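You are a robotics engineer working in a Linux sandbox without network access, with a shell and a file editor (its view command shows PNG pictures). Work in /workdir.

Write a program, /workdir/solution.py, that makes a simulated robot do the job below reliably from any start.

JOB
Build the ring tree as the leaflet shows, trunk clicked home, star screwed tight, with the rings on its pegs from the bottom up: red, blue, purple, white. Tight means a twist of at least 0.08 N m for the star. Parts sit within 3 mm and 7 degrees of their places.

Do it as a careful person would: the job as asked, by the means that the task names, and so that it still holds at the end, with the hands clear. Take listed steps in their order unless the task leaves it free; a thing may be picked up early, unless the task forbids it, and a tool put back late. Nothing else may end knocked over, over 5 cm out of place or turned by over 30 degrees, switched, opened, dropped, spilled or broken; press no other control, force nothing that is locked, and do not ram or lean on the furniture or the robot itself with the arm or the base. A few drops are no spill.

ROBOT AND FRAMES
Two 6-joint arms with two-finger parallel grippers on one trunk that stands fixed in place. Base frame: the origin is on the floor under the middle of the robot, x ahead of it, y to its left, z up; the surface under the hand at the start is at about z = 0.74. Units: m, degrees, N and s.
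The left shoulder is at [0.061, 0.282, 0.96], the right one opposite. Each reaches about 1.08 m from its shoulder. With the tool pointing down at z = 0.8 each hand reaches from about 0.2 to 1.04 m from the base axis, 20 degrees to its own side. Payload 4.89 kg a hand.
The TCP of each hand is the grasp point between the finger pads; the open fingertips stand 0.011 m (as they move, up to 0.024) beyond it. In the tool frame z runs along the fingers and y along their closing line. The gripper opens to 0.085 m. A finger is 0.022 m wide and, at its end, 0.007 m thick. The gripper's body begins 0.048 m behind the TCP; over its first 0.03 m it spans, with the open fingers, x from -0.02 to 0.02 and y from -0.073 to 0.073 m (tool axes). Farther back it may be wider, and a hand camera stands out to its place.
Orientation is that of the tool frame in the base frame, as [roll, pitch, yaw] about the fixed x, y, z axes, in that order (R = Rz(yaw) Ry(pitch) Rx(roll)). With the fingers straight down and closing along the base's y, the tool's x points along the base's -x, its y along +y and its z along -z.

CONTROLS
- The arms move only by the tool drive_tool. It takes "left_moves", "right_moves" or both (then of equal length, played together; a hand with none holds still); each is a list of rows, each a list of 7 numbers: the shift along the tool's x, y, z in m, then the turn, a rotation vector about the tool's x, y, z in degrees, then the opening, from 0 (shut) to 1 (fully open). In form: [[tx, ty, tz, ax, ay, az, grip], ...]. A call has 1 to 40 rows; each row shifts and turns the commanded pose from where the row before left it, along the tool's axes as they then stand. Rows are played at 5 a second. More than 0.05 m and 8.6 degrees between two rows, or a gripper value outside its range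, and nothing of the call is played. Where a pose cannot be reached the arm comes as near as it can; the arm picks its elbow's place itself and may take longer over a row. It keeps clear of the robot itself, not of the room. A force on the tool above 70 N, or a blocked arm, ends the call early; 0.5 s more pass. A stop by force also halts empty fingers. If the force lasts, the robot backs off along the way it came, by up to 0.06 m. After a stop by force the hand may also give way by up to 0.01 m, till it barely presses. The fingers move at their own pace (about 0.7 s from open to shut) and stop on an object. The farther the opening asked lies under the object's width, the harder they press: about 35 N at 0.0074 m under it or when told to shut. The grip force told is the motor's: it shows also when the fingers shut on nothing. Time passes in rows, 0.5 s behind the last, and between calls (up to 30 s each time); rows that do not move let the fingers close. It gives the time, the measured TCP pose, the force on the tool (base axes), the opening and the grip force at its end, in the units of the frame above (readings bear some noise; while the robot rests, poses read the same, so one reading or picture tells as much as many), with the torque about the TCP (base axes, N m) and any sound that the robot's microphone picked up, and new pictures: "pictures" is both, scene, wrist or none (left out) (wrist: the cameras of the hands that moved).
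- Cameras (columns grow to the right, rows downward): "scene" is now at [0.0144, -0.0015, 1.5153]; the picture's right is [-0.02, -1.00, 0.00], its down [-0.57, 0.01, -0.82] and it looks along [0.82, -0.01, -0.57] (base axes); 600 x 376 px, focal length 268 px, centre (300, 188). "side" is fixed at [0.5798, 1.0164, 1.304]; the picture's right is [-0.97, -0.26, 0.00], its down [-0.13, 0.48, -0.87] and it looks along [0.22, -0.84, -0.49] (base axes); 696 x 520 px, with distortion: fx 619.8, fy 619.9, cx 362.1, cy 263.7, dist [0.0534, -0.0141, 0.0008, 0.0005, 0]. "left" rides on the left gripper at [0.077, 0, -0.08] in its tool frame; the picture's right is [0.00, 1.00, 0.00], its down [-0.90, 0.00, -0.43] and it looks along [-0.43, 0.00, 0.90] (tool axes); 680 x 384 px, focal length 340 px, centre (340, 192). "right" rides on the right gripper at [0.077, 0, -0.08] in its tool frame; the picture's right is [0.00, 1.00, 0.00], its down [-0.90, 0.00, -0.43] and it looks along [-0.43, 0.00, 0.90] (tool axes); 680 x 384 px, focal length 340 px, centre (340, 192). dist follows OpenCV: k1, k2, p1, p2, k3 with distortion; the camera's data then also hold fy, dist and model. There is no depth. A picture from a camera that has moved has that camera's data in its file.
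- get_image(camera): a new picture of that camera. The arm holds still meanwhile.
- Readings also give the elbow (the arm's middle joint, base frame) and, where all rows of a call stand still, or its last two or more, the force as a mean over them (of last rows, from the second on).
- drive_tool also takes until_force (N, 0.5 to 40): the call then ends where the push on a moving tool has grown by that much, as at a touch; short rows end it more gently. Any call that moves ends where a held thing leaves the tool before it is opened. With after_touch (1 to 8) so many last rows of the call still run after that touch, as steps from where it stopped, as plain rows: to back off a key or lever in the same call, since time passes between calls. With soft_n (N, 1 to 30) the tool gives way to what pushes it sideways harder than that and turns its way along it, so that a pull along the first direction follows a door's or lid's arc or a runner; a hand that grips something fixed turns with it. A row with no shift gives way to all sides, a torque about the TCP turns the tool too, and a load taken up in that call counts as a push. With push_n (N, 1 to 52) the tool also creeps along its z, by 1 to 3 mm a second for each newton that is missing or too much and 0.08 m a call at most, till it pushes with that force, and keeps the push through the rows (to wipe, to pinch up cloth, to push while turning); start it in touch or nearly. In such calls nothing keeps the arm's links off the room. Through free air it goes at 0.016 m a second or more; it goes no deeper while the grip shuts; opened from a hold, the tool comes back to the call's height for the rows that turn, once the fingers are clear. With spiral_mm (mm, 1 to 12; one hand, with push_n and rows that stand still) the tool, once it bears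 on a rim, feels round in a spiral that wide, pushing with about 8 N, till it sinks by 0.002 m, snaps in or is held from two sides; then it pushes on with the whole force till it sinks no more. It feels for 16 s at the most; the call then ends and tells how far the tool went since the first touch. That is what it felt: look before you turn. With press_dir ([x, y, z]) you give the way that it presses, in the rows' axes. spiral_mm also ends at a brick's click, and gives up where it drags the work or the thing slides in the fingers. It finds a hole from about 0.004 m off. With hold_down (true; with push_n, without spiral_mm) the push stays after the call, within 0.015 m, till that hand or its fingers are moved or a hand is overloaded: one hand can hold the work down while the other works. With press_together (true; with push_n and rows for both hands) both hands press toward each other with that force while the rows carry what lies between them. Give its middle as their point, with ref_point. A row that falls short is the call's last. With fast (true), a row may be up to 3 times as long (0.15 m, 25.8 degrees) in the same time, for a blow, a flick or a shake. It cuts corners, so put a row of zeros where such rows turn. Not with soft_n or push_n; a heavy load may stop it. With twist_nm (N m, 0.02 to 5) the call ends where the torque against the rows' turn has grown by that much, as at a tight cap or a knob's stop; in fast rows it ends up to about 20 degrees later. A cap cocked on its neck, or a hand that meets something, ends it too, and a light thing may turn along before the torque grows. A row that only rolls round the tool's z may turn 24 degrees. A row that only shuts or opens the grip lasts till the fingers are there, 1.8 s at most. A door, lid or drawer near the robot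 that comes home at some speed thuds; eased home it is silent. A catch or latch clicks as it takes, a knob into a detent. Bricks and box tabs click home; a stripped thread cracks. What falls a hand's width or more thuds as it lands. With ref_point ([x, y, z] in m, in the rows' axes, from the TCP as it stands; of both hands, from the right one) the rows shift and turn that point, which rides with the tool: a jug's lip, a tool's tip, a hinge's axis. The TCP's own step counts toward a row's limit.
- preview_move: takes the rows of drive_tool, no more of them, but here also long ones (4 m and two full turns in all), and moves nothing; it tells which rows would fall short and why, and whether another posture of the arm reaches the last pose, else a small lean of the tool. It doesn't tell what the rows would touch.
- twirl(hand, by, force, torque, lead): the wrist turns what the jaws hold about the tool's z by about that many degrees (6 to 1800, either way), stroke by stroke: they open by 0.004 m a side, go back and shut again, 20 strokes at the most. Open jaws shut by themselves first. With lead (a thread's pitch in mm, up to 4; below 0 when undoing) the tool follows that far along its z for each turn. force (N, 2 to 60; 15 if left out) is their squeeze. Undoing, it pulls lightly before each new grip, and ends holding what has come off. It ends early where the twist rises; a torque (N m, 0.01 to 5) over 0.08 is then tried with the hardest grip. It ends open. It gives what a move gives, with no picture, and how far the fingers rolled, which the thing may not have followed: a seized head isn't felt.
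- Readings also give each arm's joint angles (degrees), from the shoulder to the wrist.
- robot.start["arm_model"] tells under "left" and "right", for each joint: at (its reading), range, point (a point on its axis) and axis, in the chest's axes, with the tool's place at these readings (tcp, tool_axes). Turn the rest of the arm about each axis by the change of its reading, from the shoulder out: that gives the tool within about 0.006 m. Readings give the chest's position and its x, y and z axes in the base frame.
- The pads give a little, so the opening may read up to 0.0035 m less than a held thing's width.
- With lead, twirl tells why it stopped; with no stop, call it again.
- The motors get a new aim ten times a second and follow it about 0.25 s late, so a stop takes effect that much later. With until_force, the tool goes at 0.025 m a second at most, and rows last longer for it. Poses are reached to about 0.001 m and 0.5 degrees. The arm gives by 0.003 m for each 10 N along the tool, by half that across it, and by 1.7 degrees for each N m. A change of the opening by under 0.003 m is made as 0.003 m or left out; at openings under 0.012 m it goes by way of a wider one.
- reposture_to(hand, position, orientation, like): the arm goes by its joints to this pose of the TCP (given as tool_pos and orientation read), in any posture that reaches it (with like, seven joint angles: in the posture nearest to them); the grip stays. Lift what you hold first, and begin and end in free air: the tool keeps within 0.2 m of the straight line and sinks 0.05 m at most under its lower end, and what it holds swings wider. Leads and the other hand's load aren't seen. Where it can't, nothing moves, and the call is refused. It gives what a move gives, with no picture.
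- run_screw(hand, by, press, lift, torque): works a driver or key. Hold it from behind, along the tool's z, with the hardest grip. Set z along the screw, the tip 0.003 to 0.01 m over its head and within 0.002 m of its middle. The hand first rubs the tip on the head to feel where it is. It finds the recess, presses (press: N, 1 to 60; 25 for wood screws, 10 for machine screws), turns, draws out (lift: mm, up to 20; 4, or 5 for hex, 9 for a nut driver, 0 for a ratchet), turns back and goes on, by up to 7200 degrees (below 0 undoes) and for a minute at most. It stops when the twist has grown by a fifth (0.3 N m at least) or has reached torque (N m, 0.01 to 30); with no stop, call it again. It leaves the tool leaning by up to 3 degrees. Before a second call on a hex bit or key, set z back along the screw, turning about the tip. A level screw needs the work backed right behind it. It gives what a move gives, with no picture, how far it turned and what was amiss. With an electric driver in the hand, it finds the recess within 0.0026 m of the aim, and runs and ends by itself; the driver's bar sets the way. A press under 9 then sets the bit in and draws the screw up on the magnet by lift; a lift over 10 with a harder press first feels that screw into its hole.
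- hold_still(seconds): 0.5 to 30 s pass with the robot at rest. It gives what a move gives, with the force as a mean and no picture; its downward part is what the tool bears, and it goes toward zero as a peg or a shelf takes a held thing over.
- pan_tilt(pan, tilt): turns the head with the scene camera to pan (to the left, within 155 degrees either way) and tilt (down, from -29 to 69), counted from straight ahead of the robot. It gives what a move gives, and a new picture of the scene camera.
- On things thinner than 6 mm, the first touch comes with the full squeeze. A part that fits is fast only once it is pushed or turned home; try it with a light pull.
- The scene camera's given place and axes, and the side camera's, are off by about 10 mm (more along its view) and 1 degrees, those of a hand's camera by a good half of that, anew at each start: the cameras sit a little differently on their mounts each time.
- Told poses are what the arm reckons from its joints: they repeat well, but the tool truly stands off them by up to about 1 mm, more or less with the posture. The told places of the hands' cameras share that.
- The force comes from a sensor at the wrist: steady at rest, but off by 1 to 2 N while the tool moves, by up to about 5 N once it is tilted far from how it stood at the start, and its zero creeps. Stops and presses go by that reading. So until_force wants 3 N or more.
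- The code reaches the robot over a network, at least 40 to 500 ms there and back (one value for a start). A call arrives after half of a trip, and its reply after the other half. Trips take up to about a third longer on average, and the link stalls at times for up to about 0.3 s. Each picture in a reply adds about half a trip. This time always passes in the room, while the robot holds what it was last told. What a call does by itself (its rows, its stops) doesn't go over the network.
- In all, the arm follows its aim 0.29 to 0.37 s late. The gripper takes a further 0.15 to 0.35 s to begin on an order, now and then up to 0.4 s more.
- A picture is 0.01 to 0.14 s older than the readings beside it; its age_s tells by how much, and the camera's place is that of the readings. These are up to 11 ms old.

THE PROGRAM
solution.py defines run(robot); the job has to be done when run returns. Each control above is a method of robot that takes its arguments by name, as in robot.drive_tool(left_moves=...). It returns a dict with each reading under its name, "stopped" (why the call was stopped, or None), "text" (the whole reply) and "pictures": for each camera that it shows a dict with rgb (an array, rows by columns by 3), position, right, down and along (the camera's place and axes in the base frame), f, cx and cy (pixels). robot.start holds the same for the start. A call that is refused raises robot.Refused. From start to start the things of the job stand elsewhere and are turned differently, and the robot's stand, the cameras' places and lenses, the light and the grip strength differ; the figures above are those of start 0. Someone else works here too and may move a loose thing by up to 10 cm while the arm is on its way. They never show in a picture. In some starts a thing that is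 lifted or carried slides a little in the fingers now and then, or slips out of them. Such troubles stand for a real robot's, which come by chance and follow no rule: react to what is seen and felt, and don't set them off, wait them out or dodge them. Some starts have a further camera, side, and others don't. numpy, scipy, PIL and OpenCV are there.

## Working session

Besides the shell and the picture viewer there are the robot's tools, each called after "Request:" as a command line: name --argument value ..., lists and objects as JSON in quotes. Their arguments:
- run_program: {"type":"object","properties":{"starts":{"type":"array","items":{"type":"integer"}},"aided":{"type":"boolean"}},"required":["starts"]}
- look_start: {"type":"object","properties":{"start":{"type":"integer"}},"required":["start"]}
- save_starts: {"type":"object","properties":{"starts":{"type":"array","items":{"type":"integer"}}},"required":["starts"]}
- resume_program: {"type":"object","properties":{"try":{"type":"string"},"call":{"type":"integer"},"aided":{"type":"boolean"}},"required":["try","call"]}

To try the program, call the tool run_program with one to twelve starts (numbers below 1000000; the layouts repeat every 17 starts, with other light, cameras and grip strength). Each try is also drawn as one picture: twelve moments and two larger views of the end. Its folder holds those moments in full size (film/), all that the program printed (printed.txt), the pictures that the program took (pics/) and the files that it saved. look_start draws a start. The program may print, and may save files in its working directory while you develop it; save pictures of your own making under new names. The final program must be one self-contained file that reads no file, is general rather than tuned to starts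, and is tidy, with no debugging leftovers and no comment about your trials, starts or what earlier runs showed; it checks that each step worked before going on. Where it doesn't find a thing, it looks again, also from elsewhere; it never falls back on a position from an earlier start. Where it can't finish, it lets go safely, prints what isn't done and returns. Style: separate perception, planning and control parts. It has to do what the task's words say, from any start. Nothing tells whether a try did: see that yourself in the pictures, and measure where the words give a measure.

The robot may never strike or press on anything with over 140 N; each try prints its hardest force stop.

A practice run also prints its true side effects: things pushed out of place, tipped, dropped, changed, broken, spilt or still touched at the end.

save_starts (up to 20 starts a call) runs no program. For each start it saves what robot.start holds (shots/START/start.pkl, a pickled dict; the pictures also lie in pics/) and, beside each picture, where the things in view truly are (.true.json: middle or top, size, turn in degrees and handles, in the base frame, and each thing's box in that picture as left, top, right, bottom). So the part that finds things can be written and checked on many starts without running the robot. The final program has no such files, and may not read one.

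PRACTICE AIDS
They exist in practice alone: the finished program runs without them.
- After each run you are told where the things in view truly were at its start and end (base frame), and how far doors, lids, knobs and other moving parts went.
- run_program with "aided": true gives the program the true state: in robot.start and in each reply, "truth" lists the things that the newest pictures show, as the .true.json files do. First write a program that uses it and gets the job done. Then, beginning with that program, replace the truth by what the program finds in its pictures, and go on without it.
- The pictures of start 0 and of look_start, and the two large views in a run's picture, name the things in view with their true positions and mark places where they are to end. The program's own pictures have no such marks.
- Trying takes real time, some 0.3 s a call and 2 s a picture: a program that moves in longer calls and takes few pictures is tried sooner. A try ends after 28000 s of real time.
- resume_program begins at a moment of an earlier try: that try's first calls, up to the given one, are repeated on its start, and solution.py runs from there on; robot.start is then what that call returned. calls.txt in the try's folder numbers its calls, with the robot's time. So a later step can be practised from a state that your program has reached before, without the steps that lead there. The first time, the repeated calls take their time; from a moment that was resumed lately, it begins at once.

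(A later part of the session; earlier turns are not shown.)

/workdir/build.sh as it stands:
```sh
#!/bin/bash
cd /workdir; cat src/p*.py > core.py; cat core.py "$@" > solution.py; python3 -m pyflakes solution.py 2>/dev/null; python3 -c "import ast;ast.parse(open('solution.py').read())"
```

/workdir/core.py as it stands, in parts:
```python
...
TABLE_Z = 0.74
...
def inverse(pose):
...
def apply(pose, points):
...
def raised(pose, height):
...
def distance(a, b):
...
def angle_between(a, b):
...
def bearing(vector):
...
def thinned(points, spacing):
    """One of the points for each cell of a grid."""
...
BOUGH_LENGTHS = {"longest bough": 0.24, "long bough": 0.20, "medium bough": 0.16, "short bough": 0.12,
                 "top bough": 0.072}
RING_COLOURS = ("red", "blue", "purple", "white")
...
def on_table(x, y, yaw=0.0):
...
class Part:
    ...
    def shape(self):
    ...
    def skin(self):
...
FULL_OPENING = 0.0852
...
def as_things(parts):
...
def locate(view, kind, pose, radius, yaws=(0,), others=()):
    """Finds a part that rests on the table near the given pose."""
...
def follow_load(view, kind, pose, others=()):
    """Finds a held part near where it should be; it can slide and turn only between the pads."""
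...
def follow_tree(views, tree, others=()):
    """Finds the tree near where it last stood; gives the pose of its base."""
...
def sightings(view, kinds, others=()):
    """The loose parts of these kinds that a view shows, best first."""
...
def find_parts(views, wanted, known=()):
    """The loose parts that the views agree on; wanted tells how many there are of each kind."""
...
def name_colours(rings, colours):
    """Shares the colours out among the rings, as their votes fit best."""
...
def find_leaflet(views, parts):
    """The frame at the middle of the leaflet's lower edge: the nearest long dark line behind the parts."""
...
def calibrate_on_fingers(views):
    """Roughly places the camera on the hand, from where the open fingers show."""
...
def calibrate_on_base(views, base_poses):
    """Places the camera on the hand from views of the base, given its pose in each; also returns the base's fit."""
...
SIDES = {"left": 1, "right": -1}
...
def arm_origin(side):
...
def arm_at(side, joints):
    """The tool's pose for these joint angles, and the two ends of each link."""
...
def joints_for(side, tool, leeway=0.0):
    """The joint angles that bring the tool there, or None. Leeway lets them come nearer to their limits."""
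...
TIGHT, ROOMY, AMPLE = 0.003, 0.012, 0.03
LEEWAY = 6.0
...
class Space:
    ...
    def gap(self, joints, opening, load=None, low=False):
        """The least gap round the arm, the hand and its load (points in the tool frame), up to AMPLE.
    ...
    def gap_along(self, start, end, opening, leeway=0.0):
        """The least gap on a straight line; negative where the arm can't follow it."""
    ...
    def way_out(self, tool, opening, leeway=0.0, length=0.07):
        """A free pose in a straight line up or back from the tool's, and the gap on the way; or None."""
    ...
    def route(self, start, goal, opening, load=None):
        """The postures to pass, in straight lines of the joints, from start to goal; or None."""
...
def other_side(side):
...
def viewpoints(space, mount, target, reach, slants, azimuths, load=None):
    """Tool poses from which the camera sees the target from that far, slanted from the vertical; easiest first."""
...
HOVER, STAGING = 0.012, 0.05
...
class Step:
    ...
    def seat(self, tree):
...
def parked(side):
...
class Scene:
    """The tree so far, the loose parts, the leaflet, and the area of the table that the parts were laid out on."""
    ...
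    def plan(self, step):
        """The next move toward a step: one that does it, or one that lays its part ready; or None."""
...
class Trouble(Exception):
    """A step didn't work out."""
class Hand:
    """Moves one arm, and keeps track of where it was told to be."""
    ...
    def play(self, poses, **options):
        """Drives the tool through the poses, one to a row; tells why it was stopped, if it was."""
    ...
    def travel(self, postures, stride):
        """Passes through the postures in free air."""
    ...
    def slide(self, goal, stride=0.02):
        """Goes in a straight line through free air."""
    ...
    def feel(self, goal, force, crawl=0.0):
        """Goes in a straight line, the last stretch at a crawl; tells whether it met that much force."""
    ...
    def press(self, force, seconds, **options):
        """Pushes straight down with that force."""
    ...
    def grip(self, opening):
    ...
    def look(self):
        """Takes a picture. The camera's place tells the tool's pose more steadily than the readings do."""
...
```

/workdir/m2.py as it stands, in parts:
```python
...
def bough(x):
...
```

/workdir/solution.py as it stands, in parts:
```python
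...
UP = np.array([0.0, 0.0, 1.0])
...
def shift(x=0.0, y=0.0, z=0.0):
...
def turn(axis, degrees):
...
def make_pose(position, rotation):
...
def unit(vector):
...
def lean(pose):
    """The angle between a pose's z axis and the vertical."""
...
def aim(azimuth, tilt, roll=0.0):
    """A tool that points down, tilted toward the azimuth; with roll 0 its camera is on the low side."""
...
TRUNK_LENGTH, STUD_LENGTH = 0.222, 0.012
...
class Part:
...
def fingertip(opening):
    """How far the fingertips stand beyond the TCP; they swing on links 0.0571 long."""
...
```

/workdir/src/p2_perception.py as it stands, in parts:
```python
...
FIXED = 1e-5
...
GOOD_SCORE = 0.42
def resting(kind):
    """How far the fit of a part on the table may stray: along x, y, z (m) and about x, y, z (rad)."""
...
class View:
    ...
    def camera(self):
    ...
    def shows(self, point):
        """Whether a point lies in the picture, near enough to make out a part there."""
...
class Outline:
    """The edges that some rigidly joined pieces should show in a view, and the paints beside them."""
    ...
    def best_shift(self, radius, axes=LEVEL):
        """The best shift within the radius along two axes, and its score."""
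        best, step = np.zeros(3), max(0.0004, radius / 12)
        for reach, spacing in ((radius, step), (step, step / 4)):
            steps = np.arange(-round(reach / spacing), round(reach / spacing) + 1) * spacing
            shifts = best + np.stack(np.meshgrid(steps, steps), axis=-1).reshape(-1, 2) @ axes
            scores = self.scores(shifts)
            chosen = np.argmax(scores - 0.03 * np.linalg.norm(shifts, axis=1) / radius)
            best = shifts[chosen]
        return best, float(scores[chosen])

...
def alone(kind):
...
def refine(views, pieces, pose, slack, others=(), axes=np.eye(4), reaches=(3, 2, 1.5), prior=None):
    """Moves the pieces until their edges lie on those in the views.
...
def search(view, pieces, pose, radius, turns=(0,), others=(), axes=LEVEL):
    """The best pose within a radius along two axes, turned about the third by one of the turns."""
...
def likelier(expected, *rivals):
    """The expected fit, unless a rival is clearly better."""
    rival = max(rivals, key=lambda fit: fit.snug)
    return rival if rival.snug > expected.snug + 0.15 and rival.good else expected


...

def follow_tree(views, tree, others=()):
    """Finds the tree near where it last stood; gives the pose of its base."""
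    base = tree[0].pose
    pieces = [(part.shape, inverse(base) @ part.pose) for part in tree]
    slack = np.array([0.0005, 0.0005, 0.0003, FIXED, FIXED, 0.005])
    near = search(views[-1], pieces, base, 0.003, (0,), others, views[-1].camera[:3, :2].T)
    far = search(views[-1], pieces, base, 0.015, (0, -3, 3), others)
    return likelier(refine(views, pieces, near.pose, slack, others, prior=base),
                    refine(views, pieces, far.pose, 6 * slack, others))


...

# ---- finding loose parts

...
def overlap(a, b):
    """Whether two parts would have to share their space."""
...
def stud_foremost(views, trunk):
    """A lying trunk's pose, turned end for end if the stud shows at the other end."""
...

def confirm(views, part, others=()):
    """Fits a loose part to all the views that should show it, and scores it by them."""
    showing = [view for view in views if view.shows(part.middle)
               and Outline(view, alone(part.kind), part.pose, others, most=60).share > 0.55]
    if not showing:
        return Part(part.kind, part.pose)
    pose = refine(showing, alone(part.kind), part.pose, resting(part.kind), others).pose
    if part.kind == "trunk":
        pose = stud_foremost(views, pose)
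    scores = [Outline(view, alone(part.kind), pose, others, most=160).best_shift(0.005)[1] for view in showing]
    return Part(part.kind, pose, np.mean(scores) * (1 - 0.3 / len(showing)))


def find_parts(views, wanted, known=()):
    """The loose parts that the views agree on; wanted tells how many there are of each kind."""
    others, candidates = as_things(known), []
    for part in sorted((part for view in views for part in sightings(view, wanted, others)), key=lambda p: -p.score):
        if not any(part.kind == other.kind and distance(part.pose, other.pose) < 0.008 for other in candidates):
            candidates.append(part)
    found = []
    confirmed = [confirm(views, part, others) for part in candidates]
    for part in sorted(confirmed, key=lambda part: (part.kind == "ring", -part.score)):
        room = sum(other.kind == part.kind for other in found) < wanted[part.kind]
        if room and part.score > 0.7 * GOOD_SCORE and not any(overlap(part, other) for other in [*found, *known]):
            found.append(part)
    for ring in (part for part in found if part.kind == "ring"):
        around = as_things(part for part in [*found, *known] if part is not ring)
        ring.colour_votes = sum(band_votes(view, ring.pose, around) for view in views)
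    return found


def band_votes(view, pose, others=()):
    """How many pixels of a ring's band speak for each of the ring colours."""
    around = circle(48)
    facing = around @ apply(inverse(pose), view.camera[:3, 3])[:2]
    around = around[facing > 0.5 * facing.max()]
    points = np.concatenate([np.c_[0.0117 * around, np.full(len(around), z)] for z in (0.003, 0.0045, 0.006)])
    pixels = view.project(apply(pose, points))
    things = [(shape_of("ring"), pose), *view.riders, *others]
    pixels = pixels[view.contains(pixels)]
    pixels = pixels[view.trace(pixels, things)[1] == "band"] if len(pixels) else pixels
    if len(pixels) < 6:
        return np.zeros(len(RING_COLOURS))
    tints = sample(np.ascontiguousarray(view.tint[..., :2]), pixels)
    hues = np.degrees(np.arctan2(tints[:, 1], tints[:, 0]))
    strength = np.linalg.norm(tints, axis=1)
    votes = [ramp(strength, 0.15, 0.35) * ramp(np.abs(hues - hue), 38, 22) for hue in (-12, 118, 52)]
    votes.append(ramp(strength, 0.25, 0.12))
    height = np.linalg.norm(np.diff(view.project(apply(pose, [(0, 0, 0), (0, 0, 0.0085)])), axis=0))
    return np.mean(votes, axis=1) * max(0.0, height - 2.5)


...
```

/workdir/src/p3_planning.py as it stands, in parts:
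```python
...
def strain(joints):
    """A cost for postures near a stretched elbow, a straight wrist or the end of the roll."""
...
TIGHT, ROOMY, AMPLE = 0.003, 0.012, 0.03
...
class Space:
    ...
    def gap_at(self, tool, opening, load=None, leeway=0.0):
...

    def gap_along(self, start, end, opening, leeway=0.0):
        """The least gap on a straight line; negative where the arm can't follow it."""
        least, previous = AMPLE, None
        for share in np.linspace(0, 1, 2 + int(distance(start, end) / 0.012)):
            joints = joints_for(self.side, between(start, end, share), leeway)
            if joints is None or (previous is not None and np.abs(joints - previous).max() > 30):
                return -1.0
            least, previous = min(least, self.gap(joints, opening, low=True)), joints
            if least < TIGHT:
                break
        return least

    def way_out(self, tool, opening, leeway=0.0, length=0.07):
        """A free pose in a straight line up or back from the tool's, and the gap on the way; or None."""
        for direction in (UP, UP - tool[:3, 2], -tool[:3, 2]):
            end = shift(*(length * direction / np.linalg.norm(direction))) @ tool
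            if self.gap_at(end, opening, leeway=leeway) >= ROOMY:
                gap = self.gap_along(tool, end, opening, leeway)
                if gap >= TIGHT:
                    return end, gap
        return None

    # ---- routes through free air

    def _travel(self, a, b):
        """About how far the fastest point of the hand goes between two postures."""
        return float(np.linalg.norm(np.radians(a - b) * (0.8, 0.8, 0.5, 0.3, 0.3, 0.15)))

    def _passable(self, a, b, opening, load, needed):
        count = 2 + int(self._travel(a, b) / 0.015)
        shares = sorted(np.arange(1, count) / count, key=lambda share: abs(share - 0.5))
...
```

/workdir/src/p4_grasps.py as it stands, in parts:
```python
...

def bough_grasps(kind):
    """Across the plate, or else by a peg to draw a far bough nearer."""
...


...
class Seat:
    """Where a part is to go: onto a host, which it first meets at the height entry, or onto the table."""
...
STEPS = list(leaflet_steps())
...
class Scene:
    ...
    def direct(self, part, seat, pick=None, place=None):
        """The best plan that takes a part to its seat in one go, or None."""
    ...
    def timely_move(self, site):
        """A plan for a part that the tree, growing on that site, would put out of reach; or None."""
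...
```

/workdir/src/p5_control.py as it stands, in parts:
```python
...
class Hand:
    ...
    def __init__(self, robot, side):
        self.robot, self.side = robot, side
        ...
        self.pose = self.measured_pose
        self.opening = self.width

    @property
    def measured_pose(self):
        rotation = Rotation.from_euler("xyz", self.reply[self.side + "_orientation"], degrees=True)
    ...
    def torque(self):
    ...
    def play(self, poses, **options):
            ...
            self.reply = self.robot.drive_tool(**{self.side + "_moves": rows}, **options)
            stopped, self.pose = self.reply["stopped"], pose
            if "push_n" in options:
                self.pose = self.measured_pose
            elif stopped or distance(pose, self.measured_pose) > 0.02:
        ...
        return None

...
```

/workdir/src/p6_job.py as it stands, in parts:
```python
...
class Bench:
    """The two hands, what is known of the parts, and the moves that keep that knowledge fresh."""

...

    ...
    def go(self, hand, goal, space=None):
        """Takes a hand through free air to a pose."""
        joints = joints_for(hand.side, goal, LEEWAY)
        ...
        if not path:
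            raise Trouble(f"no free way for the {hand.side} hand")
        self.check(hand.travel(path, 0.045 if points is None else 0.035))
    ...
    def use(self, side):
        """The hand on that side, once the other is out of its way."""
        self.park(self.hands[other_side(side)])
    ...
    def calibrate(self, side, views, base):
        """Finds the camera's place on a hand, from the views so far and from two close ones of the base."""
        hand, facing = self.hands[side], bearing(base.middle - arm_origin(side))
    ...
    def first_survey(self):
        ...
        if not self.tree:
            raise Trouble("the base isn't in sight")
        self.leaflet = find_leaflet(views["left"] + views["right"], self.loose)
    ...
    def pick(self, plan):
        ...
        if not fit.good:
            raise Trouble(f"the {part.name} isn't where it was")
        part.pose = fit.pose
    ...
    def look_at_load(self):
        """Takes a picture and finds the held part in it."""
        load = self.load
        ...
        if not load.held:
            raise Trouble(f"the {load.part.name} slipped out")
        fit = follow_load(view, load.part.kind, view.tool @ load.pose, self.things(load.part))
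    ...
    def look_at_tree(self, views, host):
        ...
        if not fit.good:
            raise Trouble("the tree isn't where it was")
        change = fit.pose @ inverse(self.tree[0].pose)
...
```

```bash
cd /workdir && cp src/p6_job.py /tmp/p6_old.py && cat > src/p6_bench.py <<'EOF'


# ======================================================================================
# 5. Skills: looking, picking, placing, pressing and screwing
# ======================================================================================

KIT = {"base": 1, "trunk": 1, "bead": 5, "ring": 8, "star": 1, **dict.fromkeys(BOUGH_LENGTHS, 1)}
SURVEY = {"left": [(0.66, 0.5, 30), (0.89, 0.5, 42), (0.89, 0.24, 42), (0.66, 0.24, 30)],
          "right": [(0.66, 0.02, 30), (0.89, 0.02, 42), (0.89, -0.24, 42), (0.66, -0.24, 30)]}
TOUCH = 6.0
STAR_TWIST = 0.14


class Moved(Trouble):
    """A part was found some way from where the plan had it."""


@dataclass
class Load:
    """A part in a hand, and how it is held by now."""
    hand: Hand
    part: Part
    grasp: Grasp

    @property
    def pose(self):
        return self.hand.pose @ inverse(self.grasp.pose)

    @property
    def points(self):
        return apply(inverse(self.grasp.pose), thinned(self.part.shape.skin, 0.006))

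    @property
    def held(self):
        return self.grasp.width - 0.005 < self.hand.width < self.grasp.width + 0.003


class Bench:
    """The two hands, what is known of the parts, and the moves that keep that knowledge fresh."""

    def __init__(self, robot):
        self.hands = {side: Hand(robot, side) for side in SIDES}
        self.scene = Scene([], [], on_table(1.2, 0), None)
        self.load = None

    def things(self, *without):
        carried = [self.load.part] if self.load else []
        return as_things(part for part in self.scene.tree + self.scene.loose if part not in (*without, *carried))

    def space(self, hand, seat=None):
        return self.scene.space(hand.side, self.load and self.load.part, seat, self.hands[other_side(hand.side)].joints)

    # ---- getting about

    def go(self, hand, goal, space=None):
        """Takes a hand through free air to a pose."""
        start, end = joints_for(hand.side, hand.pose, 3 * LEEWAY), joints_for(hand.side, goal, LEEWAY)
        points = self.load.points if self.load and self.load.hand is hand else None
        path = end is not None and (space or self.space(hand)).route(
            hand.joints if start is None else start, end, max(hand.opening, hand.width), points)
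        if not path:
            raise Trouble(f"no free way for the {hand.side} hand")
        hand.travel(path, 0.045 if points is None else 0.035)

    def park(self, hand):
        if np.abs(hand.joints - parked(hand.side)).max() > 3:
            self.go(hand, arm_at(hand.side, parked(hand.side))[0])

    def use(self, side):
        """The hand on that side, once the other is out of its way."""
        self.park(self.hands[other_side(side)])
        return self.hands[side]

    def view_of(self, side, target, reach, slants, azimuths, headroom=0.05):
        """A picture of a place, with open fingers unless they hold something; None if that hand can't get one."""
        hand = self.use(side)
        space = self.space(hand)
        space.floor += headroom
        tools = viewpoints(space, hand.mount, target, reach, slants, azimuths, self.load and self.load.points)
        if not tools:
            return None
        if not self.load and space.gap(hand.joints, FULL_OPENING) > TIGHT:
            hand.opening = FULL_OPENING
        self.go(hand, tools[0], space)
        return self.look_at_load() if self.load else hand.look()

    # ---- looking the table over

    def overview(self, side, swing=0):
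        views = [self.view_of(side, (x, y, TABLE_Z), 0.37, [slant, slant + 10, slant - 10],
                              [swing, swing - 30, swing + 30] if self.scene.tree else [swing], 0.09)
                 for x, y, slant in SURVEY[side]]
        return [view for view in views if view]

    def calibrate(self, side, views):
        """Finds the camera's place on a hand, from the views so far and from two close ones of the base."""
        hand, base = self.hands[side], self.scene.tree[0]
        facing = bearing(base.middle - arm_origin(side))
        for slants, swings in (([25, 35, 50, 60], (-30, -15)), ([55, 45], (30, 15))):
            view = self.view_of(side, base.middle, 0.24, slants, [facing + swing for swing in swings])
            views += [view] if view else []
        seen = [(view, found[0].pose) for view in views for found in [sightings(view, ["base"])] if found]
        if seen:
            hand.mount, _ = calibrate_on_base(*zip(*seen))
        for view in views:
            view.mount = hand.mount

    def first_survey(self):
        scene, views = self.scene, {side: self.overview(side) for side in SIDES}
        for side in SIDES:
            self.hands[side].mount = calibrate_on_fingers(views[side])
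        self.take_stock(views["left"] + views["right"])
        if not scene.tree:
            raise Trouble("the base isn't in sight")
        scene.leaflet = find_leaflet(views["left"] + views["right"], scene.loose)
        for side in ("right", "left"):
            self.calibrate(side, views[side])
        self.take_stock(views["left"] + views["right"])
        scene.area = ConvexHull(np.concatenate([part.skin[:, :2] for part in scene.tree + scene.loose]))

    def take_stock(self, views):
        parts = find_parts(views, KIT)
        self.scene.tree = [part for part in parts if part.kind == "base"]
        self.scene.loose = [part for part in parts if part.kind != "base"]
        name_colours([part for part in parts if part.kind == "ring"], RING_COLOURS * 2)

    def survey(self, swing):
        """Looks the table over again, and finds the tree and the loose parts anew."""
        scene, views = self.scene, self.overview("left", swing) + self.overview("right", swing)
        self.move_tree(find_tree(views, scene.tree))
        wanted = {kind: count - sum(part.kind == kind for part in scene.tree) for kind, count in KIT.items()}
        scene.loose = find_parts(views, {kind: count for kind, count in wanted.items() if count}, scene.tree, scene.loose)
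        colours = [colour for colour in RING_COLOURS for _ in range(2 - sum(part.colour == colour for part in scene.tree))]
        name_colours([part for part in scene.loose if part.kind == "ring"], colours)

    def move_tree(self, fit):
        if not fit.good:
            raise Trouble("the tree isn't where it was")
        change = fit.pose @ inverse(self.scene.tree[0].pose)
        for part in self.scene.tree:
            part.pose = change @ part.pose

    def look_at_tree(self, views, host=None):
        """Corrects the tree's pose by what the views show of it, and that of a bough within its play."""
        fit = follow_tree(views, self.scene.tree, self.things(*self.scene.tree))
        if fit.edges >= 30:
            self.move_tree(fit)
        if host and host.kind in BOUGH_LENGTHS:
            host.pose = follow_bough(views, host, self.things(host)).pose

    # ---- picking up

    def pick(self, plan):
        hand, part, grasp = self.use(plan.side), plan.part, plan.grasp
        hand.opening = grasp.opening
        self.go(hand, plan.approach)
        self.look_before_grasp(hand.look(), part)
        above, goal = hand.pose, part.pose @ plan.twin @ grasp.pose
        if not any(not hand.feel(goal, TOUCH, 0.004) or distance(hand.pose, goal) < 0.002 for _ in range(2)):
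            hand.slide(above)
            raise Trouble(f"something is in the way to the {part.name}")
        hand.grip(grasp.width - 0.01)
        held_at = inverse(part.pose @ plan.twin) @ hand.look().tool
        self.load = Load(hand, part, replace(grasp, pose=centred(held_at, grasp.pose)))
        if not self.load.held:
            self.load = None
            hand.grip(grasp.opening)
            hand.slide(above)
            raise Trouble(f"the fingers missed the {part.name}")
        hand.slide(above)

    def look_before_grasp(self, view, part):
        fit = locate(view, part.kind, part.pose, 0.008, (0,), self.things(part))
        if not fit.good:
            raise Trouble(f"the {part.name} isn't where it was")
        strayed = np.linalg.norm(apply(fit.pose, part.shape.skin) - part.skin, axis=1).max()
        part.pose = fit.pose
        if strayed > 0.006:
            raise Moved(f"the {part.name} has moved")

    # ---- putting down

    def look_at_load(self):
        """Takes a picture and finds the held part in it."""
        load = self.load
        view = load.hand.look()
        if not load.held:
            raise Trouble(f"the {load.part.name} slipped out")
        fit = follow_load(view, load.part.kind, load.pose, self.things())
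        if fit.good:
            load.grasp = replace(load.grasp, pose=inverse(fit.pose) @ view.tool)
        view.carried = [(load.part.shape, load.pose)]
        return view

    def line_up(self, seat, turned):
        """Brings the held part right over its seat."""
        load, hand = self.load, self.load.hand

        def over_seat(height):
            return raised(seat.pose @ turned @ load.grasp.pose, height)

        if seat.kind == "trunk" and seat.host:
            facing = bearing(over_seat(0)[:3, 2])
            view = self.view_of(hand.side, seat.host.middle, 0.26, [45, 35, 55], [facing, facing - 25, facing + 25], 0)
            if view:
                self.look_at_tree([view])
        self.go(hand, over_seat(seat.entry + STAGING))
        views = []
        for _ in range(6):
            views.append(self.look_at_load())
            if seat.host:
                self.look_at_tree(views[:1] + views[1:][-1:], seat.host)
            goal = over_seat(seat.entry + HOVER)
            if self.space(hand, seat).gap_along(over_seat(0), goal, load.grasp.opening, LEEWAY) < 0.001:
                raise Trouble(f"the {load.part.name} can't be put down the way it is held")
            miss = distance(load.pose, goal @ inverse(load.grasp.pose))
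            if miss < (0.0009 if seat.host else 0.003) and angle_between(hand.pose, goal) < (0.8 if seat.host else 2):
                return
            hand.slide(goal, 0.012)
        raise Trouble(f"the {load.part.name} won't line up")

    def lower(self, seat, turned):
        """Lowers the held part onto its seat, feeling for the way in where it catches."""
        hand, goal = self.load.hand, seat.pose @ turned @ self.load.grasp.pose
        threaded = max(0.0, seat.entry - 0.016)
        for _ in range(8):
            before = hand.height - goal[2, 3]
            if before > threaded + 0.002:
                touched = hand.feel(raised(goal, threaded - 0.0015), TOUCH, min(0.02, seat.entry + 0.005))
            else:
                touched = hand.feel(raised(goal, -0.0015), TOUCH, 0.0065)
            left = hand.height - goal[2, 3]
            if not self.load.held:
                raise Trouble(f"the {self.load.part.name} slipped out")
            if left < 0.002:
                return
            if touched and before - left < 0.001:
                if not seat.host:
                    break
                hand.press(10, 1, spiral_mm=4)
                goal = raised(hand.pose, goal[2, 3] - hand.height)
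        raise Trouble(f"the {self.load.part.name} won't go down")

    def release(self, pose):
        """Lets the held part go at that pose, draws the hand back and takes a picture."""
        load, hand = self.load, self.load.hand
        hand.grip(load.grasp.opening)
        load.part.pose, self.load = pose, None
        self.back_off(hand)
        return hand.look()

    def back_off(self, hand):
        way = self.space(hand).way_out(hand.pose, hand.opening, LEEWAY, gap=0.0001)
        hand.slide(way[0] if way else raised(hand.pose, 0.07))
EOF
grep -n "heard\|sound" runs/012_start1/log.txt | head; sed -n 1,200p runs/012_start1/log.txt | cut -c1-220 | head -90
```

```text
24: 121.8    play l 10 {'push_n': 30} stop: None off [ 0.1 -0.2 -0.8] F [-3.7  0.4 30.1] w 0.0 {'heard': 'snap'}
   0.0 PICK trunk [ 0.575 -0.071] left tilt 45 cam low at [-0.02 -0.    0.1 ] cost 0.4 to base
  74.6    locate trunk v [0] sc 0.73 sn 0.84 n 94 d(mm)=[ 0.8 -0.2  0.1] r=[-0.   0.   0.1]
  78.7    play l 7 {'until_force': 6} stop: None off [-0.9  0.7 -0.5] F [-1.   2.5  2.7] w 0.032 
  80.3    play l 2 {} stop: None off [-0.8  0.7 -0.8] F [-0.7  2.7  2.6] w 0.014 
  88.5    follow_load trunk v [2] sc 0.50 sn 0.55 n 59 d(mm)=[0. 0. 0.] r=[0. 0. 0.]
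  88.5    follow_tree base v [2] sc 0.86 sn 0.86 n 204 d(mm)=[ 0.5 -0.1 -0.2] r=[-0.   0.   0.1]
  92.2    follow_load trunk v [3] sc 0.86 sn 0.95 n 61 d(mm)=[ 0.8  0.3 -2.7] r=[-0.3  0.5  0. ]
  92.2    follow_tree base v [3] sc 0.87 sn 0.99 n 83 d(mm)=[-0.1  0.2  0. ] r=[-0.  0.  0.]
  94.8    follow_load trunk v [4] sc 0.79 sn 0.82 n 61 d(mm)=[0. 0. 0.] r=[0. 0. 0.]
  94.8    follow_tree base v [3, 4] sc 0.75 sn 0.85 n 135 d(mm)=[-0.1 -0.   0.1] r=[-0.  0.  0.]
  99.0    play l 9 {'until_force': 8} stop: None off [-0.2  0.1 -0.3] F [-2.7  0.9  1. ] w 0.014 
  99.0 short -0.001
 100.6    play l 2 {} stop: None off [-0.2  0.1 -0.2] F [-3.   1.1  1.4] w 0.032 
 102.8 STATE s1
 109.2    play l 2 {} stop: None off [-0.5 -0.5 -0.7] F [ 0.1 -0.5 -0.2] w 0.0 
 109.2    follow_tree base v [6] sc 0.78 sn 0.77 n 283 d(mm)=[-0.1  0.  -0.1] r=[-0.  0.  0.]
 109.2 trunk 0.6057050028645184 d(mm)=[-0.3  0.1  0.7] r=[0.  0.  0.1]
 113.3    play l 27 {'until_force': 4} stop: row 11 (left hand): TOUCH off [-0.1 -0.5 22.1] F [-0.1 -0.2  1.9] w 0.0 
 113.3 tip z 0.25340000000000007
 116.1    play l 10 {'push_n': 10} stop: None off [ 0.3 -0.1 -0.2] F [ 0.1 -0.4  9.6] w 0.0 
 116.1 press 10 -0.0002 tip z 0.2532000000000001
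 119.0    play l 10 {'push_n': 20} stop: None off [0.3 0.1 0. ] F [ 0.1 -0.2 20.4] w 0.0 
 119.0 press 20 0.0 tip z 0.2532000000000001
 121.8    play l 10 {'push_n': 30} stop: None off [ 0.1 -0.2 -0.8] F [-3.7  0.4 30.1] w 0.0 {'heard': 'snap'}
 121.8 press 30 -0.0008 tip z 0.25239999999999996
 124.6    play l 10 {'push_n': 40} stop: None off [-0.2 -0.1 -0.1] F [-2.2  0.8 39.6] w 0.0 
 124.6 press 40 -0.0001 tip z 0.25229999999999997
 127.4    play l 10 {'push_n': 50} stop: None off [-0.1  0.   0. ] F [-2.7  1.  49. ] w 0.0 
 127.4 press 50 0.0 tip z 0.25229999999999997
 130.8    play l 18 {'until_force': 3} stop: row 5 (left hand): TOUCH off [ 1.6  0.3 10.3] F [-0.1 -0.3  4.1] w 0.0 
 130.8 tip z 0.25259999999999994
 132.4    follow_tree base v [7] sc 0.78 sn 0.77 n 282 d(mm)=[ 0.2 -0.1 -0.1] r=[ 0. -0.  0.]
 132.4    follow_host trunk v [7] sc 0.57 sn 0.63 n 229 d(mm)=[-0.1  0.1 -0. ] r=[ 0. -0.  0.]
 132.4 STATE s2
 132.4 PICK bead [0.632 0.106] left tilt 40 cam low at [-0.008  0.     0.031] cost 0.7 to trunk
 138.8    locate bead v [8] sc 0.85 sn 0.61 n 95 d(mm)=[ 0.5 -0.5  0.1] r=[-0. -0. -0.]
 143.0    play l 8 {'until_force': 6} stop: None off [-4.1 -1.1  0.7] F [-2.4 -0.9 -0.1] w 0.0496 
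 144.6    play l 2 {} stop: None off [-4.2 -1.1  0.8] F [-2.6 -1.   0. ] w 0.032 
 151.3    follow_load bead v [10] sc 0.68 sn 0.58 n 81 d(mm)=[ 1.7 -0.  -0.5] r=[-0.  -0.3  0. ]
 151.3    follow_tree base v [10] sc 0.81 sn 0.82 n 85 d(mm)=[-0.2 -0.  -0.2] r=[-0. -0. -0.]
 151.3    follow_host trunk v [10] sc 0.82 sn 0.82 n 85 d(mm)=[-0.  -0.1 -0.1] r=[-0.  0. -0.]
 154.1    follow_load bead v [11] sc 0.76 sn 0.48 n 81 d(mm)=[0. 0. 0.] r=[0. 0. 0.]
 154.1    follow_tree base v [10, 11] sc 0.78 sn 0.80 n 120 d(mm)=[ 0.1 -0.1 -0.1] r=[-0.  0. -0.]
 154.1    follow_host trunk v [10, 11] sc 0.78 sn 0.80 n 120 d(mm)=[ 0.  -0.1 -0.1] r=[-0.  0. -0.]
 157.2    play l 27 {'until_force': 8} stop: row 5 (left hand): TOUCH off [ -1.7  -0.8 187.2] F [-4.  -0.5  0.2] w 0.0316 
 157.2 short 0.1862
 159.1    play l 2 {} stop: None off [-0.1 -0.1  0.2] F [-3.3 -0.4 -0.2] w 0.05 
 161.3    follow_tree base v [12] sc 0.78 sn 0.77 n 79 d(mm)=[0.1 0.  0. ] r=[-0.  0. -0.]
 161.3    follow_host bead v [12] sc 0.00 sn 0.00 n 0 d(mm)=[0. 0. 0.] r=[0. 0. 0.]
 161.3 PICK longest bough [0.92  0.394] left tilt 15 cam low at [-0.059  0.     0.028] cost 1.6 to trunk
 168.6    locate longest bough v [13] sc 0.76 sn 0.66 n 282 d(mm)=[-0.5 -0.3 -0.3] r=[ 0. -0.  0.]
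 172.8    play l 7 {'until_force': 6} stop: None off [-1.6  0.5 -0.6] F [-0.6 -0.6 -0.7] w 0.0468 
 174.6    play l 2 {} stop: None off [-1.6  0.6 -0.4] F [-0.9 -1.4  0.5] w 0.03 
 184.1    follow_load longest bough v [15] sc 0.59 sn 0.53 n 175 d(mm)=[0. 0. 0.] r=[0. 0. 0.]
 184.1    follow_tree base v [15] sc 0.82 sn 0.78 n 98 d(mm)=[ 0.3  0.4 -0. ] r=[-0. -0.  0.]
 184.1    follow_host trunk v [15] sc 0.00 sn 0.00 n 0 d(mm)=[0. 0. 0.] r=[0. 0. 0.]
 187.0    follow_load longest bough v [16] sc 0.62 sn 0.55 n 175 d(mm)=[0. 0. 0.] r=[0. 0. 0.]
 187.0    follow_tree base v [15, 16] sc 0.79 sn 0.76 n 98 d(mm)=[ 0.1  0.1 -0.1] r=[-0. -0.  0.]
 187.0    follow_host trunk v [15, 16] sc 0.00 sn 0.00 n 0 d(mm)=[0. 0. 0.] r=[0. 0. 0.]
 197.4    play l 24 {'until_force': 8} stop: None off [-1.2 -0.3  2.6] F [-2.1 -0.2  6.1] w 0.03 
 197.4 short -0.001
 199.5    play l 2 {} stop: None off [-1.4 -0.3  2.3] F [-1.4 -0.1  0.7] w 0.0484 
 201.7    follow_tree base v [17] sc 0.70 sn 0.68 n 193 d(mm)=[-0.  -0.3 -0.2] r=[ 0.   0.  -0.5]
 201.7    follow_host longest bough v [17] sc 0.72 sn 0.66 n 214 d(mm)=[ 0.2 -0.1 -0.1] r=[-0.   0.  -0.1]
 201.7 PICK red ring [ 0.737 -0.129] left tilt 0 cam low at [-0.     0.     0.026] cost 0.0 to longest bough
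 207.2    locate ring v [18] sc 0.83 sn 0.44 n 128 d(mm)=[0.8 0.4 0.2] r=[-0. -0.  0.]
 211.3    play l 7 {'until_force': 6} stop: None off [-1.6 -0.1 -1.9] F [-0.8 -0.5  1. ] w 0.0412 
 213.2    play l 2 {} stop: None off [-1.7 -0.2 -1.6] F [-0.9 -0.3  0.8] w 0.0228 
 221.8    follow_load ring v [20] sc 0.80 sn 0.68 n 106 d(mm)=[0. 0. 0.] r=[0. 0. 0.]
 221.8    follow_tree base v [20] sc 0.61 sn 0.66 n 191 d(mm)=[-0.7  0.1 -0.1] r=[-0. -0.  0.]
 221.8    follow_host longest bough v [20] sc 0.70 sn 0.63 n 159 d(mm)=[ 0.1  0.1 -0.1] r=[-0.   0.  -0.1]
 224.7    follow_load ring v [21] sc 0.77 sn 0.62 n 106 d(mm)=[0. 0. 0.] r=[0. 0. 0.]
 224.7    follow_tree base v [20, 21] sc 0.63 sn 0.66 n 194 d(mm)=[-0.  -0.1 -0. ] r=[-0.  0.  0.]
 224.7    follow_host longest bough v [20, 21] sc 0.70 sn 0.61 n 159 d(mm)=[ 0.1  0.1 -0.1] r=[-0.  0. -0.]
 228.5    play l 9 {'until_force': 8} stop: None off [-1.2  0.2 -0.9] F [-0.6 -0.3  0.5] w 0.0228 
 228.5 short -0.001
 230.2    play l 2 {} stop: None off [-1.3  0.2 -0.8] F [-0.5 -0.3  0.7] w 0.0412 
 232.4    follow_tree base v [22] sc 0.51 sn 0.52 n 215 d(mm)=[ 0.1  0.2 -0. ] r=[-0.  -0.   0.1]
 232.4    follow_host ring v [22] sc 0.36 sn 0.27 n 112 d(mm)=[0.1 0.2 0. ] r=[0. 0. 0.]
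 232.4 PICK red ring [0.882 0.032] right tilt 15 cam low at [-0.004  0.     0.028] cost 0.3 to longest bough
 245.1    locate ring v [23] sc 0.76 sn 0.58 n 124 d(mm)=[-1.1  0.3  0.2] r=[ 0. -0.  0.]
 249.2    play r 8 {'until_force': 6} stop: None off [ 0.1 -0.1  0.2] F [ 0.4  0.1 -0.6] w 0.0416 
 251.0    play r 2 {} stop: None off [ 0.1 -0.1 -0. ] F [ 0.3  0.4 -0.8] w 0.0244 
 257.3    follow_load ring v [25] sc 0.77 sn 0.71 n 110 d(mm)=[-1.4 -1.4  1.4] r=[ 0.8 -0.9 -0. ]
 257.3    follow_tree base v [25] sc 0.67 sn 0.55 n 114 d(mm)=[-0.4 -0.1  0.1] r=[ 0. -0.  0.]
 257.3    follow_host longest bough v [25] sc 0.84 sn 0.65 n 152 d(mm)=[-0.6 -0.2  0. ] r=[-0.   0.   0.2]
 260.2    follow_load ring v [26] sc 0.70 sn 0.69 n 110 d(mm)=[0. 0. 0.] r=[0. 0. 0.]
 260.2    follow_tree base v [25, 26] sc 0.72 sn 0.62 n 110 d(mm)=[-0.2 -0.3  0.6] r=[-0. -0.  0.]
 260.2    follow_host longest bough v [25, 26] sc 0.82 sn 0.69 n 153 d(mm)=[-0.2 -0.1  0.3] r=[-0.   0.   0.1]
 262.9    follow_load ring v [27] sc 0.70 sn 0.69 n 110 d(mm)=[0. 0. 0.] r=[0. 0. 0.]
```

```bash
cd /workdir && git init -q . 2>/dev/null; printf 'runs/\nshots/\nv/\npics/\nstart0/\n*.pkl\n__pycache__/\n' > .gitignore; mv src/p6_job.py /tmp/ && python3 - <<'EOF'
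import re
p='src/p2_perception.py'; s=open(p).read()
s=s.replace("best, step = np.zeros(3), max(0.0004, radius / 12)","best, step = np.zeros(3), min(0.003, max(0.0004, radius / 12))")
s=s.replace("expected.snug + 0.15","expected.snug + 0.2")
a=s.index("def follow_tree("); b=s.index("# ---- finding loose parts")
s=s[:a]+'''def follow_tree(views, tree, others=(), radius=0.015, turns=(0, -3, 3)):
    """Finds the tree within a radius of where it last stood, going by the last view first; gives its base's pose."""
    base = tree[0].pose
    pieces = [(part.shape, inverse(base) @ part.pose) for part in tree]
    slack = np.array([0.0005, 0.0005, 0.0003, FIXED, FIXED, 0.005])
    near = search(views[-1], pieces, base, 0.003, (0,), others, views[-1].camera[:3, :2].T)
    far = search(views[-1], pieces, base, radius, turns, others)
    return likelier(refine(views, pieces, near.pose, slack, others, prior=base),
                    refine(views, pieces, far.pose, 6 * slack, others))


def find_tree(views, tree):
    """Finds the tree in the two views that face it best, even if it was moved some way."""
    middle = tree[0].middle
    views = sorted(views, key=lambda view: unit(middle - view.camera[:3, 3]) @ view.camera[:3, 2])[-2:]
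    fit = follow_tree(views, tree)
    return fit if fit.good else follow_tree(views, tree, (), 0.11, range(-42, 43, 6))


def follow_bough(views, bough, others=()):
    """Fits a bough on the tree, within the play that it has on the trunk."""
    return refine(views, alone(bough.kind), bough.pose, np.array([0.0006, 0.0006, 0.0004, 0.002, 0.002, 0.02]), others)


'''+s[b:]
a=s.index("def confirm("); b=s.index("def band_votes(")
s=s[:a]+'''def confirm(views, part, others=()):
    """Fits a loose part to all the views that should show it, and scores it by them."""
    showing = [view for view in views if view.shows(part.middle)
               and Outline(view, alone(part.kind), part.pose, others, most=60).share > 0.55]
    if not showing:
        return replace(part, score=0.7 * part.score)
    pose = refine(showing, alone(part.kind), part.pose, resting(part.kind), others).pose
    if part.kind == "trunk":
        pose = stud_foremost(views, pose)
    scores = [Outline(view, alone(part.kind), pose, others, most=160).best_shift(0.005)[1] for view in showing]
    return replace(part, pose=pose, score=np.mean(scores) * (1 - 0.3 / len(showing)))


def find_parts(views, wanted, known=(), earlier=()):
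    """The loose parts that the views agree on; wanted tells how many there are of each kind."""
    others, candidates = as_things(known), list(earlier)
    for part in sorted((part for view in views for part in sightings(view, wanted, others)), key=lambda p: -p.score):
        if not any(part.kind == other.kind and distance(part.pose, other.pose) < 0.003 + 0.005 * (other not in earlier)
                   for other in candidates):
            candidates.append(part)
    found = []
    confirmed = [confirm(views, part, others) for part in candidates]
    for part in sorted(confirmed, key=lambda part: (part.kind == "ring", -part.score)):
        room = sum(other.kind == part.kind for other in found) < wanted[part.kind]
        if room and part.score > 0.7 * GOOD_SCORE and not any(overlap(part, other) for other in [*found, *known]):
            found.append(part)
    for ring in (part for part in found if part.kind == "ring"):
        around = as_things(part for part in [*found, *known] if part is not ring)
        ring.colour_votes = ring.colour_votes / 4 + sum(band_votes(view, ring.pose, around) for view in views)
    return found


'''+s[b:]
open(p,'w').write(s)

p='src/p3_planning.py'; s=open(p).read()
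a=s.index("    def way_out("); b=s.index("    # ---- routes through free air")
s=s[:a]+'''    def way_out(self, tool, opening, leeway=0.0, least=TIGHT):
        """A free pose in a straight line up or back from the tool's, and the gap on the way; or None."""
        for direction in (UP, UP - tool[:3, 2], -tool[:3, 2]):
            end = shift(*(0.07 * unit(direction))) @ tool
            if self.gap_at(end, opening, leeway=leeway) >= ROOMY:
                gap = self.gap_along(tool, end, opening, leeway, least)
                if gap >= least:
                    return end, gap
        return None

'''+s[b:]
s=s.replace('''    def gap_along(self, start, end, opening, leeway=0.0):
        """The least gap on a straight line; negative where the arm can't follow it."""
        least, previous = AMPLE, None''','''    def gap_along(self, start, end, opening, leeway=0.0, least=TIGHT):
        """The narrowest gap on a straight line, or the first under the least; negative if the arm can't follow."""
        narrowest, previous = AMPLE, None''')
s=s.replace('''            least, previous = min(least, self.gap(joints, opening, low=True)), joints
            if least < TIGHT:
                break
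        return least''','''            narrowest, previous = min(narrowest, self.gap(joints, opening, low=True)), joints
            if narrowest < least:
                break
        return narrowest''')
open(p,'w').write(s)

p='src/p4_grasps.py'; s=open(p).read()
s=s.replace('''def bough_grasps(kind):''','''def centred(tool, nominal):
    """The tool's pose in a part's frame, once the pads have drawn the part to their middle."""
    miss = inverse(nominal) @ tool
    return nominal @ shift(miss[0, 3], 0, miss[2, 3]) @ turn("y", math.degrees(math.asin(miss[0, 2])))


def bough_grasps(kind):''')
open(p,'w').write(s)

p='src/p5_control.py'; s=open(p).read()
s=s.replace('''        self.opening = self.width

''','''        self.opening = self.width
        self.sounds = []

''',1)
s=s.replace('''    @property
    def heard(self):
        return self.reply.get("heard") or ""

''','')
s=s.replace('''            stopped, self.pose = self.reply["stopped"], pose
''','''            stopped, self.pose = self.reply["stopped"], pose
            self.sounds += str(self.reply.get("heard") or "").replace(",", " ").split()
''')
open(p,'w').write(s)

p='src/p6_bench.py'; s=open(p).read()
s=s.replace("LEEWAY, gap=0.0001)","LEEWAY, least=0.0005)").replace("load.grasp.opening, LEEWAY) < 0.001:","load.grasp.opening, LEEWAY, 0.001) < 0.001:")
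s+='''
    def carry_out(self, plan):
        """Takes a part to its seat and lets it go there."""
        self.pick(plan)
        self.line_up(plan.seat, plan.turned)
        self.lower(plan.seat, plan.turned)
        return self.release(plan.seat.pose)

    # ---- the trunk and the star

    def over_trunk(self, height, yaws):
        """The hand that gets best onto the trunk's axis at that height, with its pose, pointing straight down."""
        trunk, options = self.scene.tree[1], []
        for side, yaw in itertools.product(SIDES, yaws):
            tool = trunk.pose @ shift(z=height) @ aim(yaw, 0)
            joints = joints_for(side, raised(tool, 0.03), LEEWAY)
            if joints is not None and self.space(self.hands[side]).gap(joints, 0.0) > TIGHT:
                options.append((strain(joints), side, tool))
        if not options:
            raise Trouble("the top of the trunk is out of reach")
        _, side, tool = min(options, key=lambda option: option[0])
        return self.use(side), tool

    def click_trunk(self):
        """Presses the trunk down with shut fingers, harder and harder, till it snaps into the socket."""
        if any("snap" in hand.sounds for hand in self.hands.values()):
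            return
        hand, tool = self.over_trunk(TRUNK_LENGTH + STUD_LENGTH + fingertip(0), range(0, 360, 15))
        hand.opening = 0.0
        self.go(hand, raised(tool, 0.03))
        self.look_at_tree([hand.look()])
        tool = make_pose(apply(self.scene.tree[1].pose, (0, 0, TRUNK_LENGTH + STUD_LENGTH + fingertip(0))), tool[:3, :3])
        hand.slide(raised(tool, 0.01))
        if hand.feel(raised(tool, -0.004), 4, 0.014):
            for force in (20, 30, 40, 48, 52):
                if "snap" not in hand.sounds:
                    hand.press(force, 2)
        hand.slide(raised(tool, 0.03))
        if "snap" not in hand.sounds:
            raise Trouble("the trunk didn't click")
'''
open(p,'w').write(s)
EOF
cat > dev_log.py <<'EOF'


# ---- development hooks
import pickle as _pk, time as _time, traceback as _tb
_LOG = open("log.txt", "w", buffering=1)
_VIEWS, _FITS, _T = [], [], [0.0]
np.set_printoptions(precision=4, suppress=True, linewidth=200)
def say(*a): print("%6.1f" % _T[0], *a, file=_LOG)
def _delta(a, b):
    return "d(mm)=%s r=%s" % (((b[:3, 3] - a[:3, 3]) * 1000).round(1), Rotation.from_matrix(b[:3, :3] @ a[:3, :3].T).as_rotvec(degrees=True).round(1))
_look = Hand.look
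def _look2(self):
    before = self.pose; v = _look(self); v.number = len(_VIEWS)
    _VIEWS.append({k: x for k, x in v.__dict__.items() if k != "rgb"}); cv2.imwrite("v%03d.png" % v.number, v.rgb[..., ::-1])
    say("   look", self.side[0], "v%d" % v.number, "call", _CALLS[0], _delta(before, v.tool), "re", (self.reading_error * 1000).round(1), "w", self.width)
    return v
Hand.look = _look2
_CALLS = [0]
_init = Hand.__init__
class _Counting:
    def __init__(s, r): s.r = r
    def __getattr__(s, n):
        a = getattr(s.r, n)
        if n in ("drive_tool", "get_image", "hold_still", "twirl", "pan_tilt"):
            def f(**k):
                _CALLS[0] += 1
                return a(**k)
            return f
        return a
def _init2(self, robot, side): _init(self, _Counting(robot), side)
Hand.__init__ = _init2
_play = Hand.play
def _play2(self, poses, **o):
    goal = poses[-1]; r = _play(self, poses, **o); _T[0] = self.reply["time_s"]
    extra = {k: v for k, v in self.reply.items() if not k.startswith(("left", "right", "chest", "head")) and k not in ("time_s", "text", "pictures", "stopped", "truth", "taken", "stops so far") and not k.startswith("stopped in") and v}
    if r or o or extra or len(poses) == 2:
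        say("   play", self.side[0], len(poses), {k: v for k, v in o.items() if k != "press_dir"}, "stop:", r and r.replace("stopped in ", "").replace("the force on the tool changed by as much as was asked", "TOUCH").split(";")[0], "off", ((self.measured_pose - goal)[:3, 3] * 1000).round(1), "z %.4f" % (self.height - TABLE_Z), "F", self.force.round(1), "Tz %.3f" % self.torque[2], "j6 %.0f" % self.joints[5], "w", self.width, extra or "")
    return r
Hand.play = _play2
def _wrap_fit(name, pose_of, kinds_of):
    f = globals()[name]
    def g(*a, **k):
        views = a[0] if isinstance(a[0], list) else [a[0]]
        before = pose_of(a).copy(); fit = f(*a, **k)
        if _QUIET[0] == 0:
            pieces = kinds_of(a, before)
            say("  ", name, pieces[0][0], "v", [v.number for v in views], "sc %.2f sn %.2f n %d" % (fit.score, fit.snug, fit.edges), _delta(before, fit.pose))
            _FITS.append((name, [(v.number, v.mount) for v in views], pieces, before, fit.pose, fit.score))
        return fit
    globals()[name] = g
_QUIET = [0]
_sightings = sightings
def sightings(*a, **k):
    _QUIET[0] += 1
    try: return _sightings(*a, **k)
    finally: _QUIET[0] -= 1
_wrap_fit("locate", lambda a: a[2], lambda a, b: [(a[1], np.eye(4))])
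_wrap_fit("follow_load", lambda a: a[2], lambda a, b: [(a[1], np.eye(4))])
_wrap_fit("follow_tree", lambda a: a[1][0].pose, lambda a, b: [(p.kind, inverse(b) @ p.pose) for p in a[1]])
_wrap_fit("follow_bough", lambda a: a[1].pose, lambda a, b: [(a[1].kind, np.eye(4))])
_find_parts = find_parts
def find_parts(views, *a, **k):
    r = _find_parts(views, *a, **k)
    say("FOUND v", [v.number for v in views], len(r), "; ".join("%s %.3f %.3f s%.2f" % (p.kind, *p.middle[:2], p.score) + (" %s" % p.colour_votes.round(0) if p.kind == "ring" else "") for p in r))
    return r
_pick = Bench.pick
def _pick2(self, plan):
    g = plan.grasp
    keep_state(self, "s%03d" % _CALLS[0])
    say("PICK", plan.part.name, plan.part.middle[:2].round(3), plan.side, "tilt", round(180 - lean(g.pose)), "cam", "low" if g.pose[2, 0] <= 1e-6 else "high", "at", g.pose[:3, 3].round(3), "cost %.1f" % plan.cost, "to", plan.seat.host.kind if plan.seat.host else plan.seat.pose[:2, 3].round(3), "call", _CALLS[0])
    return _pick(self, plan)
Bench.pick = _pick2
_tinit = Trouble.__init__
def _tinit2(self, *a):
    Exception.__init__(self, *a); say("TROUBLE", *a)
Trouble.__init__ = _tinit2
def _save(bench=None):
    _pk.dump((_VIEWS, _FITS), open("fits.pkl", "wb"))
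def keep_state(bench, name):
    s = bench.scene
    _pk.dump(dict(tree=[(p.kind, p.pose, p.colour, p.colour_votes, p.score) for p in s.tree], loose=[(p.kind, p.pose, p.colour, p.colour_votes, p.score) for p in s.loose], leaflet=s.leaflet, area=s.area.points, mounts={k: h.mount for k, h in bench.hands.items()}, sounds={k: h.sounds for k, h in bench.hands.items()}, calls=_CALLS[0]), open(name + ".pkl", "wb"))
def load_state(bench, path):
    d, s = _pk.load(open(path, "rb")), bench.scene
    s.tree, s.loose = ([Part(k, p, sc, v, c) for k, p, c, v, sc in d[n]] for n in ("tree", "loose"))
    s.leaflet, s.area = d["leaflet"], ConvexHull(d["area"])
    for k, h in bench.hands.items(): h.mount, h.sounds = d["mounts"][k], d["sounds"][k]
    _CALLS[0] = d["calls"]
EOF
cat > dev_e1.py <<'EOF'

def run(robot):
    b = Bench(robot)
    try:
        b.first_survey()
        s = b.scene
        site = s.site(); say("site", _delta(s.tree[0].pose, site))
        while plan := s.timely_move(site):
            b.carry_out(plan)
        if distance(site, s.tree[0].pose) > 0.001:
            b.carry_out(s.direct(s.tree[0], Seat("base", site)))
        s.tree[0].pose = site
        for step in STEPS:
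            while True:
                plan = s.plan(step)
                if step.kind == "star" and plan.seat.host:
                    keep_state(b, "star"); say("STAR ready at call", _CALLS[0]); raise Trouble("end")
                try:
                    view = b.carry_out(plan)
                except Moved:
                    continue
                if plan.seat.host:
                    s.loose.remove(plan.part); s.tree.append(plan.part)
                    b.look_at_tree([view], plan.part)
                    break
            if step.kind == "trunk": b.click_trunk()
    except Exception:
        say(_tb.format_exc())
    _save()
EOF
./build.sh dev_log.py dev_e1.py && python3 -c "import ast;ast.parse(open('solution.py').read())" && git add -A >/dev/null 2>&1 && git -c user.name=me -c user.email=a@b commit -qm "bench rewrite" ; echo ok
```

```text
ok
```

Request:
run_program --starts '[1]'

```text
start 1: the program ran to its end; ended at 460 s after 182 calls; force stops 0; side effects: rt ring blue0 is still touched; picture: runs/013_start1/film.png
truly, at the start (base frame, m): tree base middle [0.764, 0.247, 0.765], turned 28.0 degrees; wooden bead middle [0.631, -0.054, 0.753], turned 154.0 degrees; longest bough middle [0.919, 0.395, 0.757], turned 77.0 degrees; red ring middle [0.881, 0.032, 0.745], turned -42.0 degrees; red ring middle [0.737, -0.129, 0.745], turned 146.0 degrees; wooden bead middle [0.905, 0.23, 0.753], turned -74.0 degrees; long bough middle [0.719, 0.548, 0.757], turned -9.0 degrees; blue ring middle [0.63, -0.171, 0.745], turned 123.0 degrees; blue ring middle [0.716, 0.044, 0.745], turned 167.0 degrees; wooden bead middle [0.942, 0.004, 0.753], turned 174.0 degrees; medium bough middle [0.553, 0.351, 0.757], turned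 -101.0 degrees; purple ring middle [0.747, -0.005, 0.745], turned 109.0 degrees; purple ring middle [0.749, -0.061, 0.745], turned -1.0 degrees; wooden bead middle [0.632, 0.106, 0.753], turned 52.0 degrees; short bough middle [0.726, 0.433, 0.757], turned 64.0 degrees; white ring middle [0.563, 0.228, 0.745], turned -35.0 degrees
truly, at the end (base frame, m): tree base middle [0.765, 0.246, 0.765], turned 27.0 degrees; wooden bead middle [0.631, -0.054, 0.753], turned 154.0 degrees; longest bough middle [0.764, 0.246, 0.833], turned 117.0 degrees; red ring middle [0.72, 0.333, 0.833], turned -76.0 degrees; red ring middle [0.808, 0.16, 0.833], turned 178.0 degrees; wooden bead middle [0.764, 0.246, 0.803], turned -31.0 degrees; long bough middle [0.765, 0.246, 0.871], turned 28.0 degrees; blue ring middle [0.837, 0.282, 0.903], turned 150.0 degrees; blue ring middle [0.698, 0.209, 0.871], turned 177.0 degrees; wooden bead middle [0.942, 0.004, 0.753], turned 174.0 degrees; medium bough middle [0.553, 0.351, 0.757], turned -101.0 degrees; purple ring middle [0.747, -0.005, 0.745], turned 109.0 degrees; purple ring middle [0.749, -0.061, 0.745], turned -1.0 degrees; wooden bead middle [0.764, 0.246, 0.841], turned 61.0 degrees; short bough middle [0.726, 0.433, 0.757], turned 64.0 degrees; white ring middle [0.563, 0.228, 0.745], turned -35.0 degrees
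```

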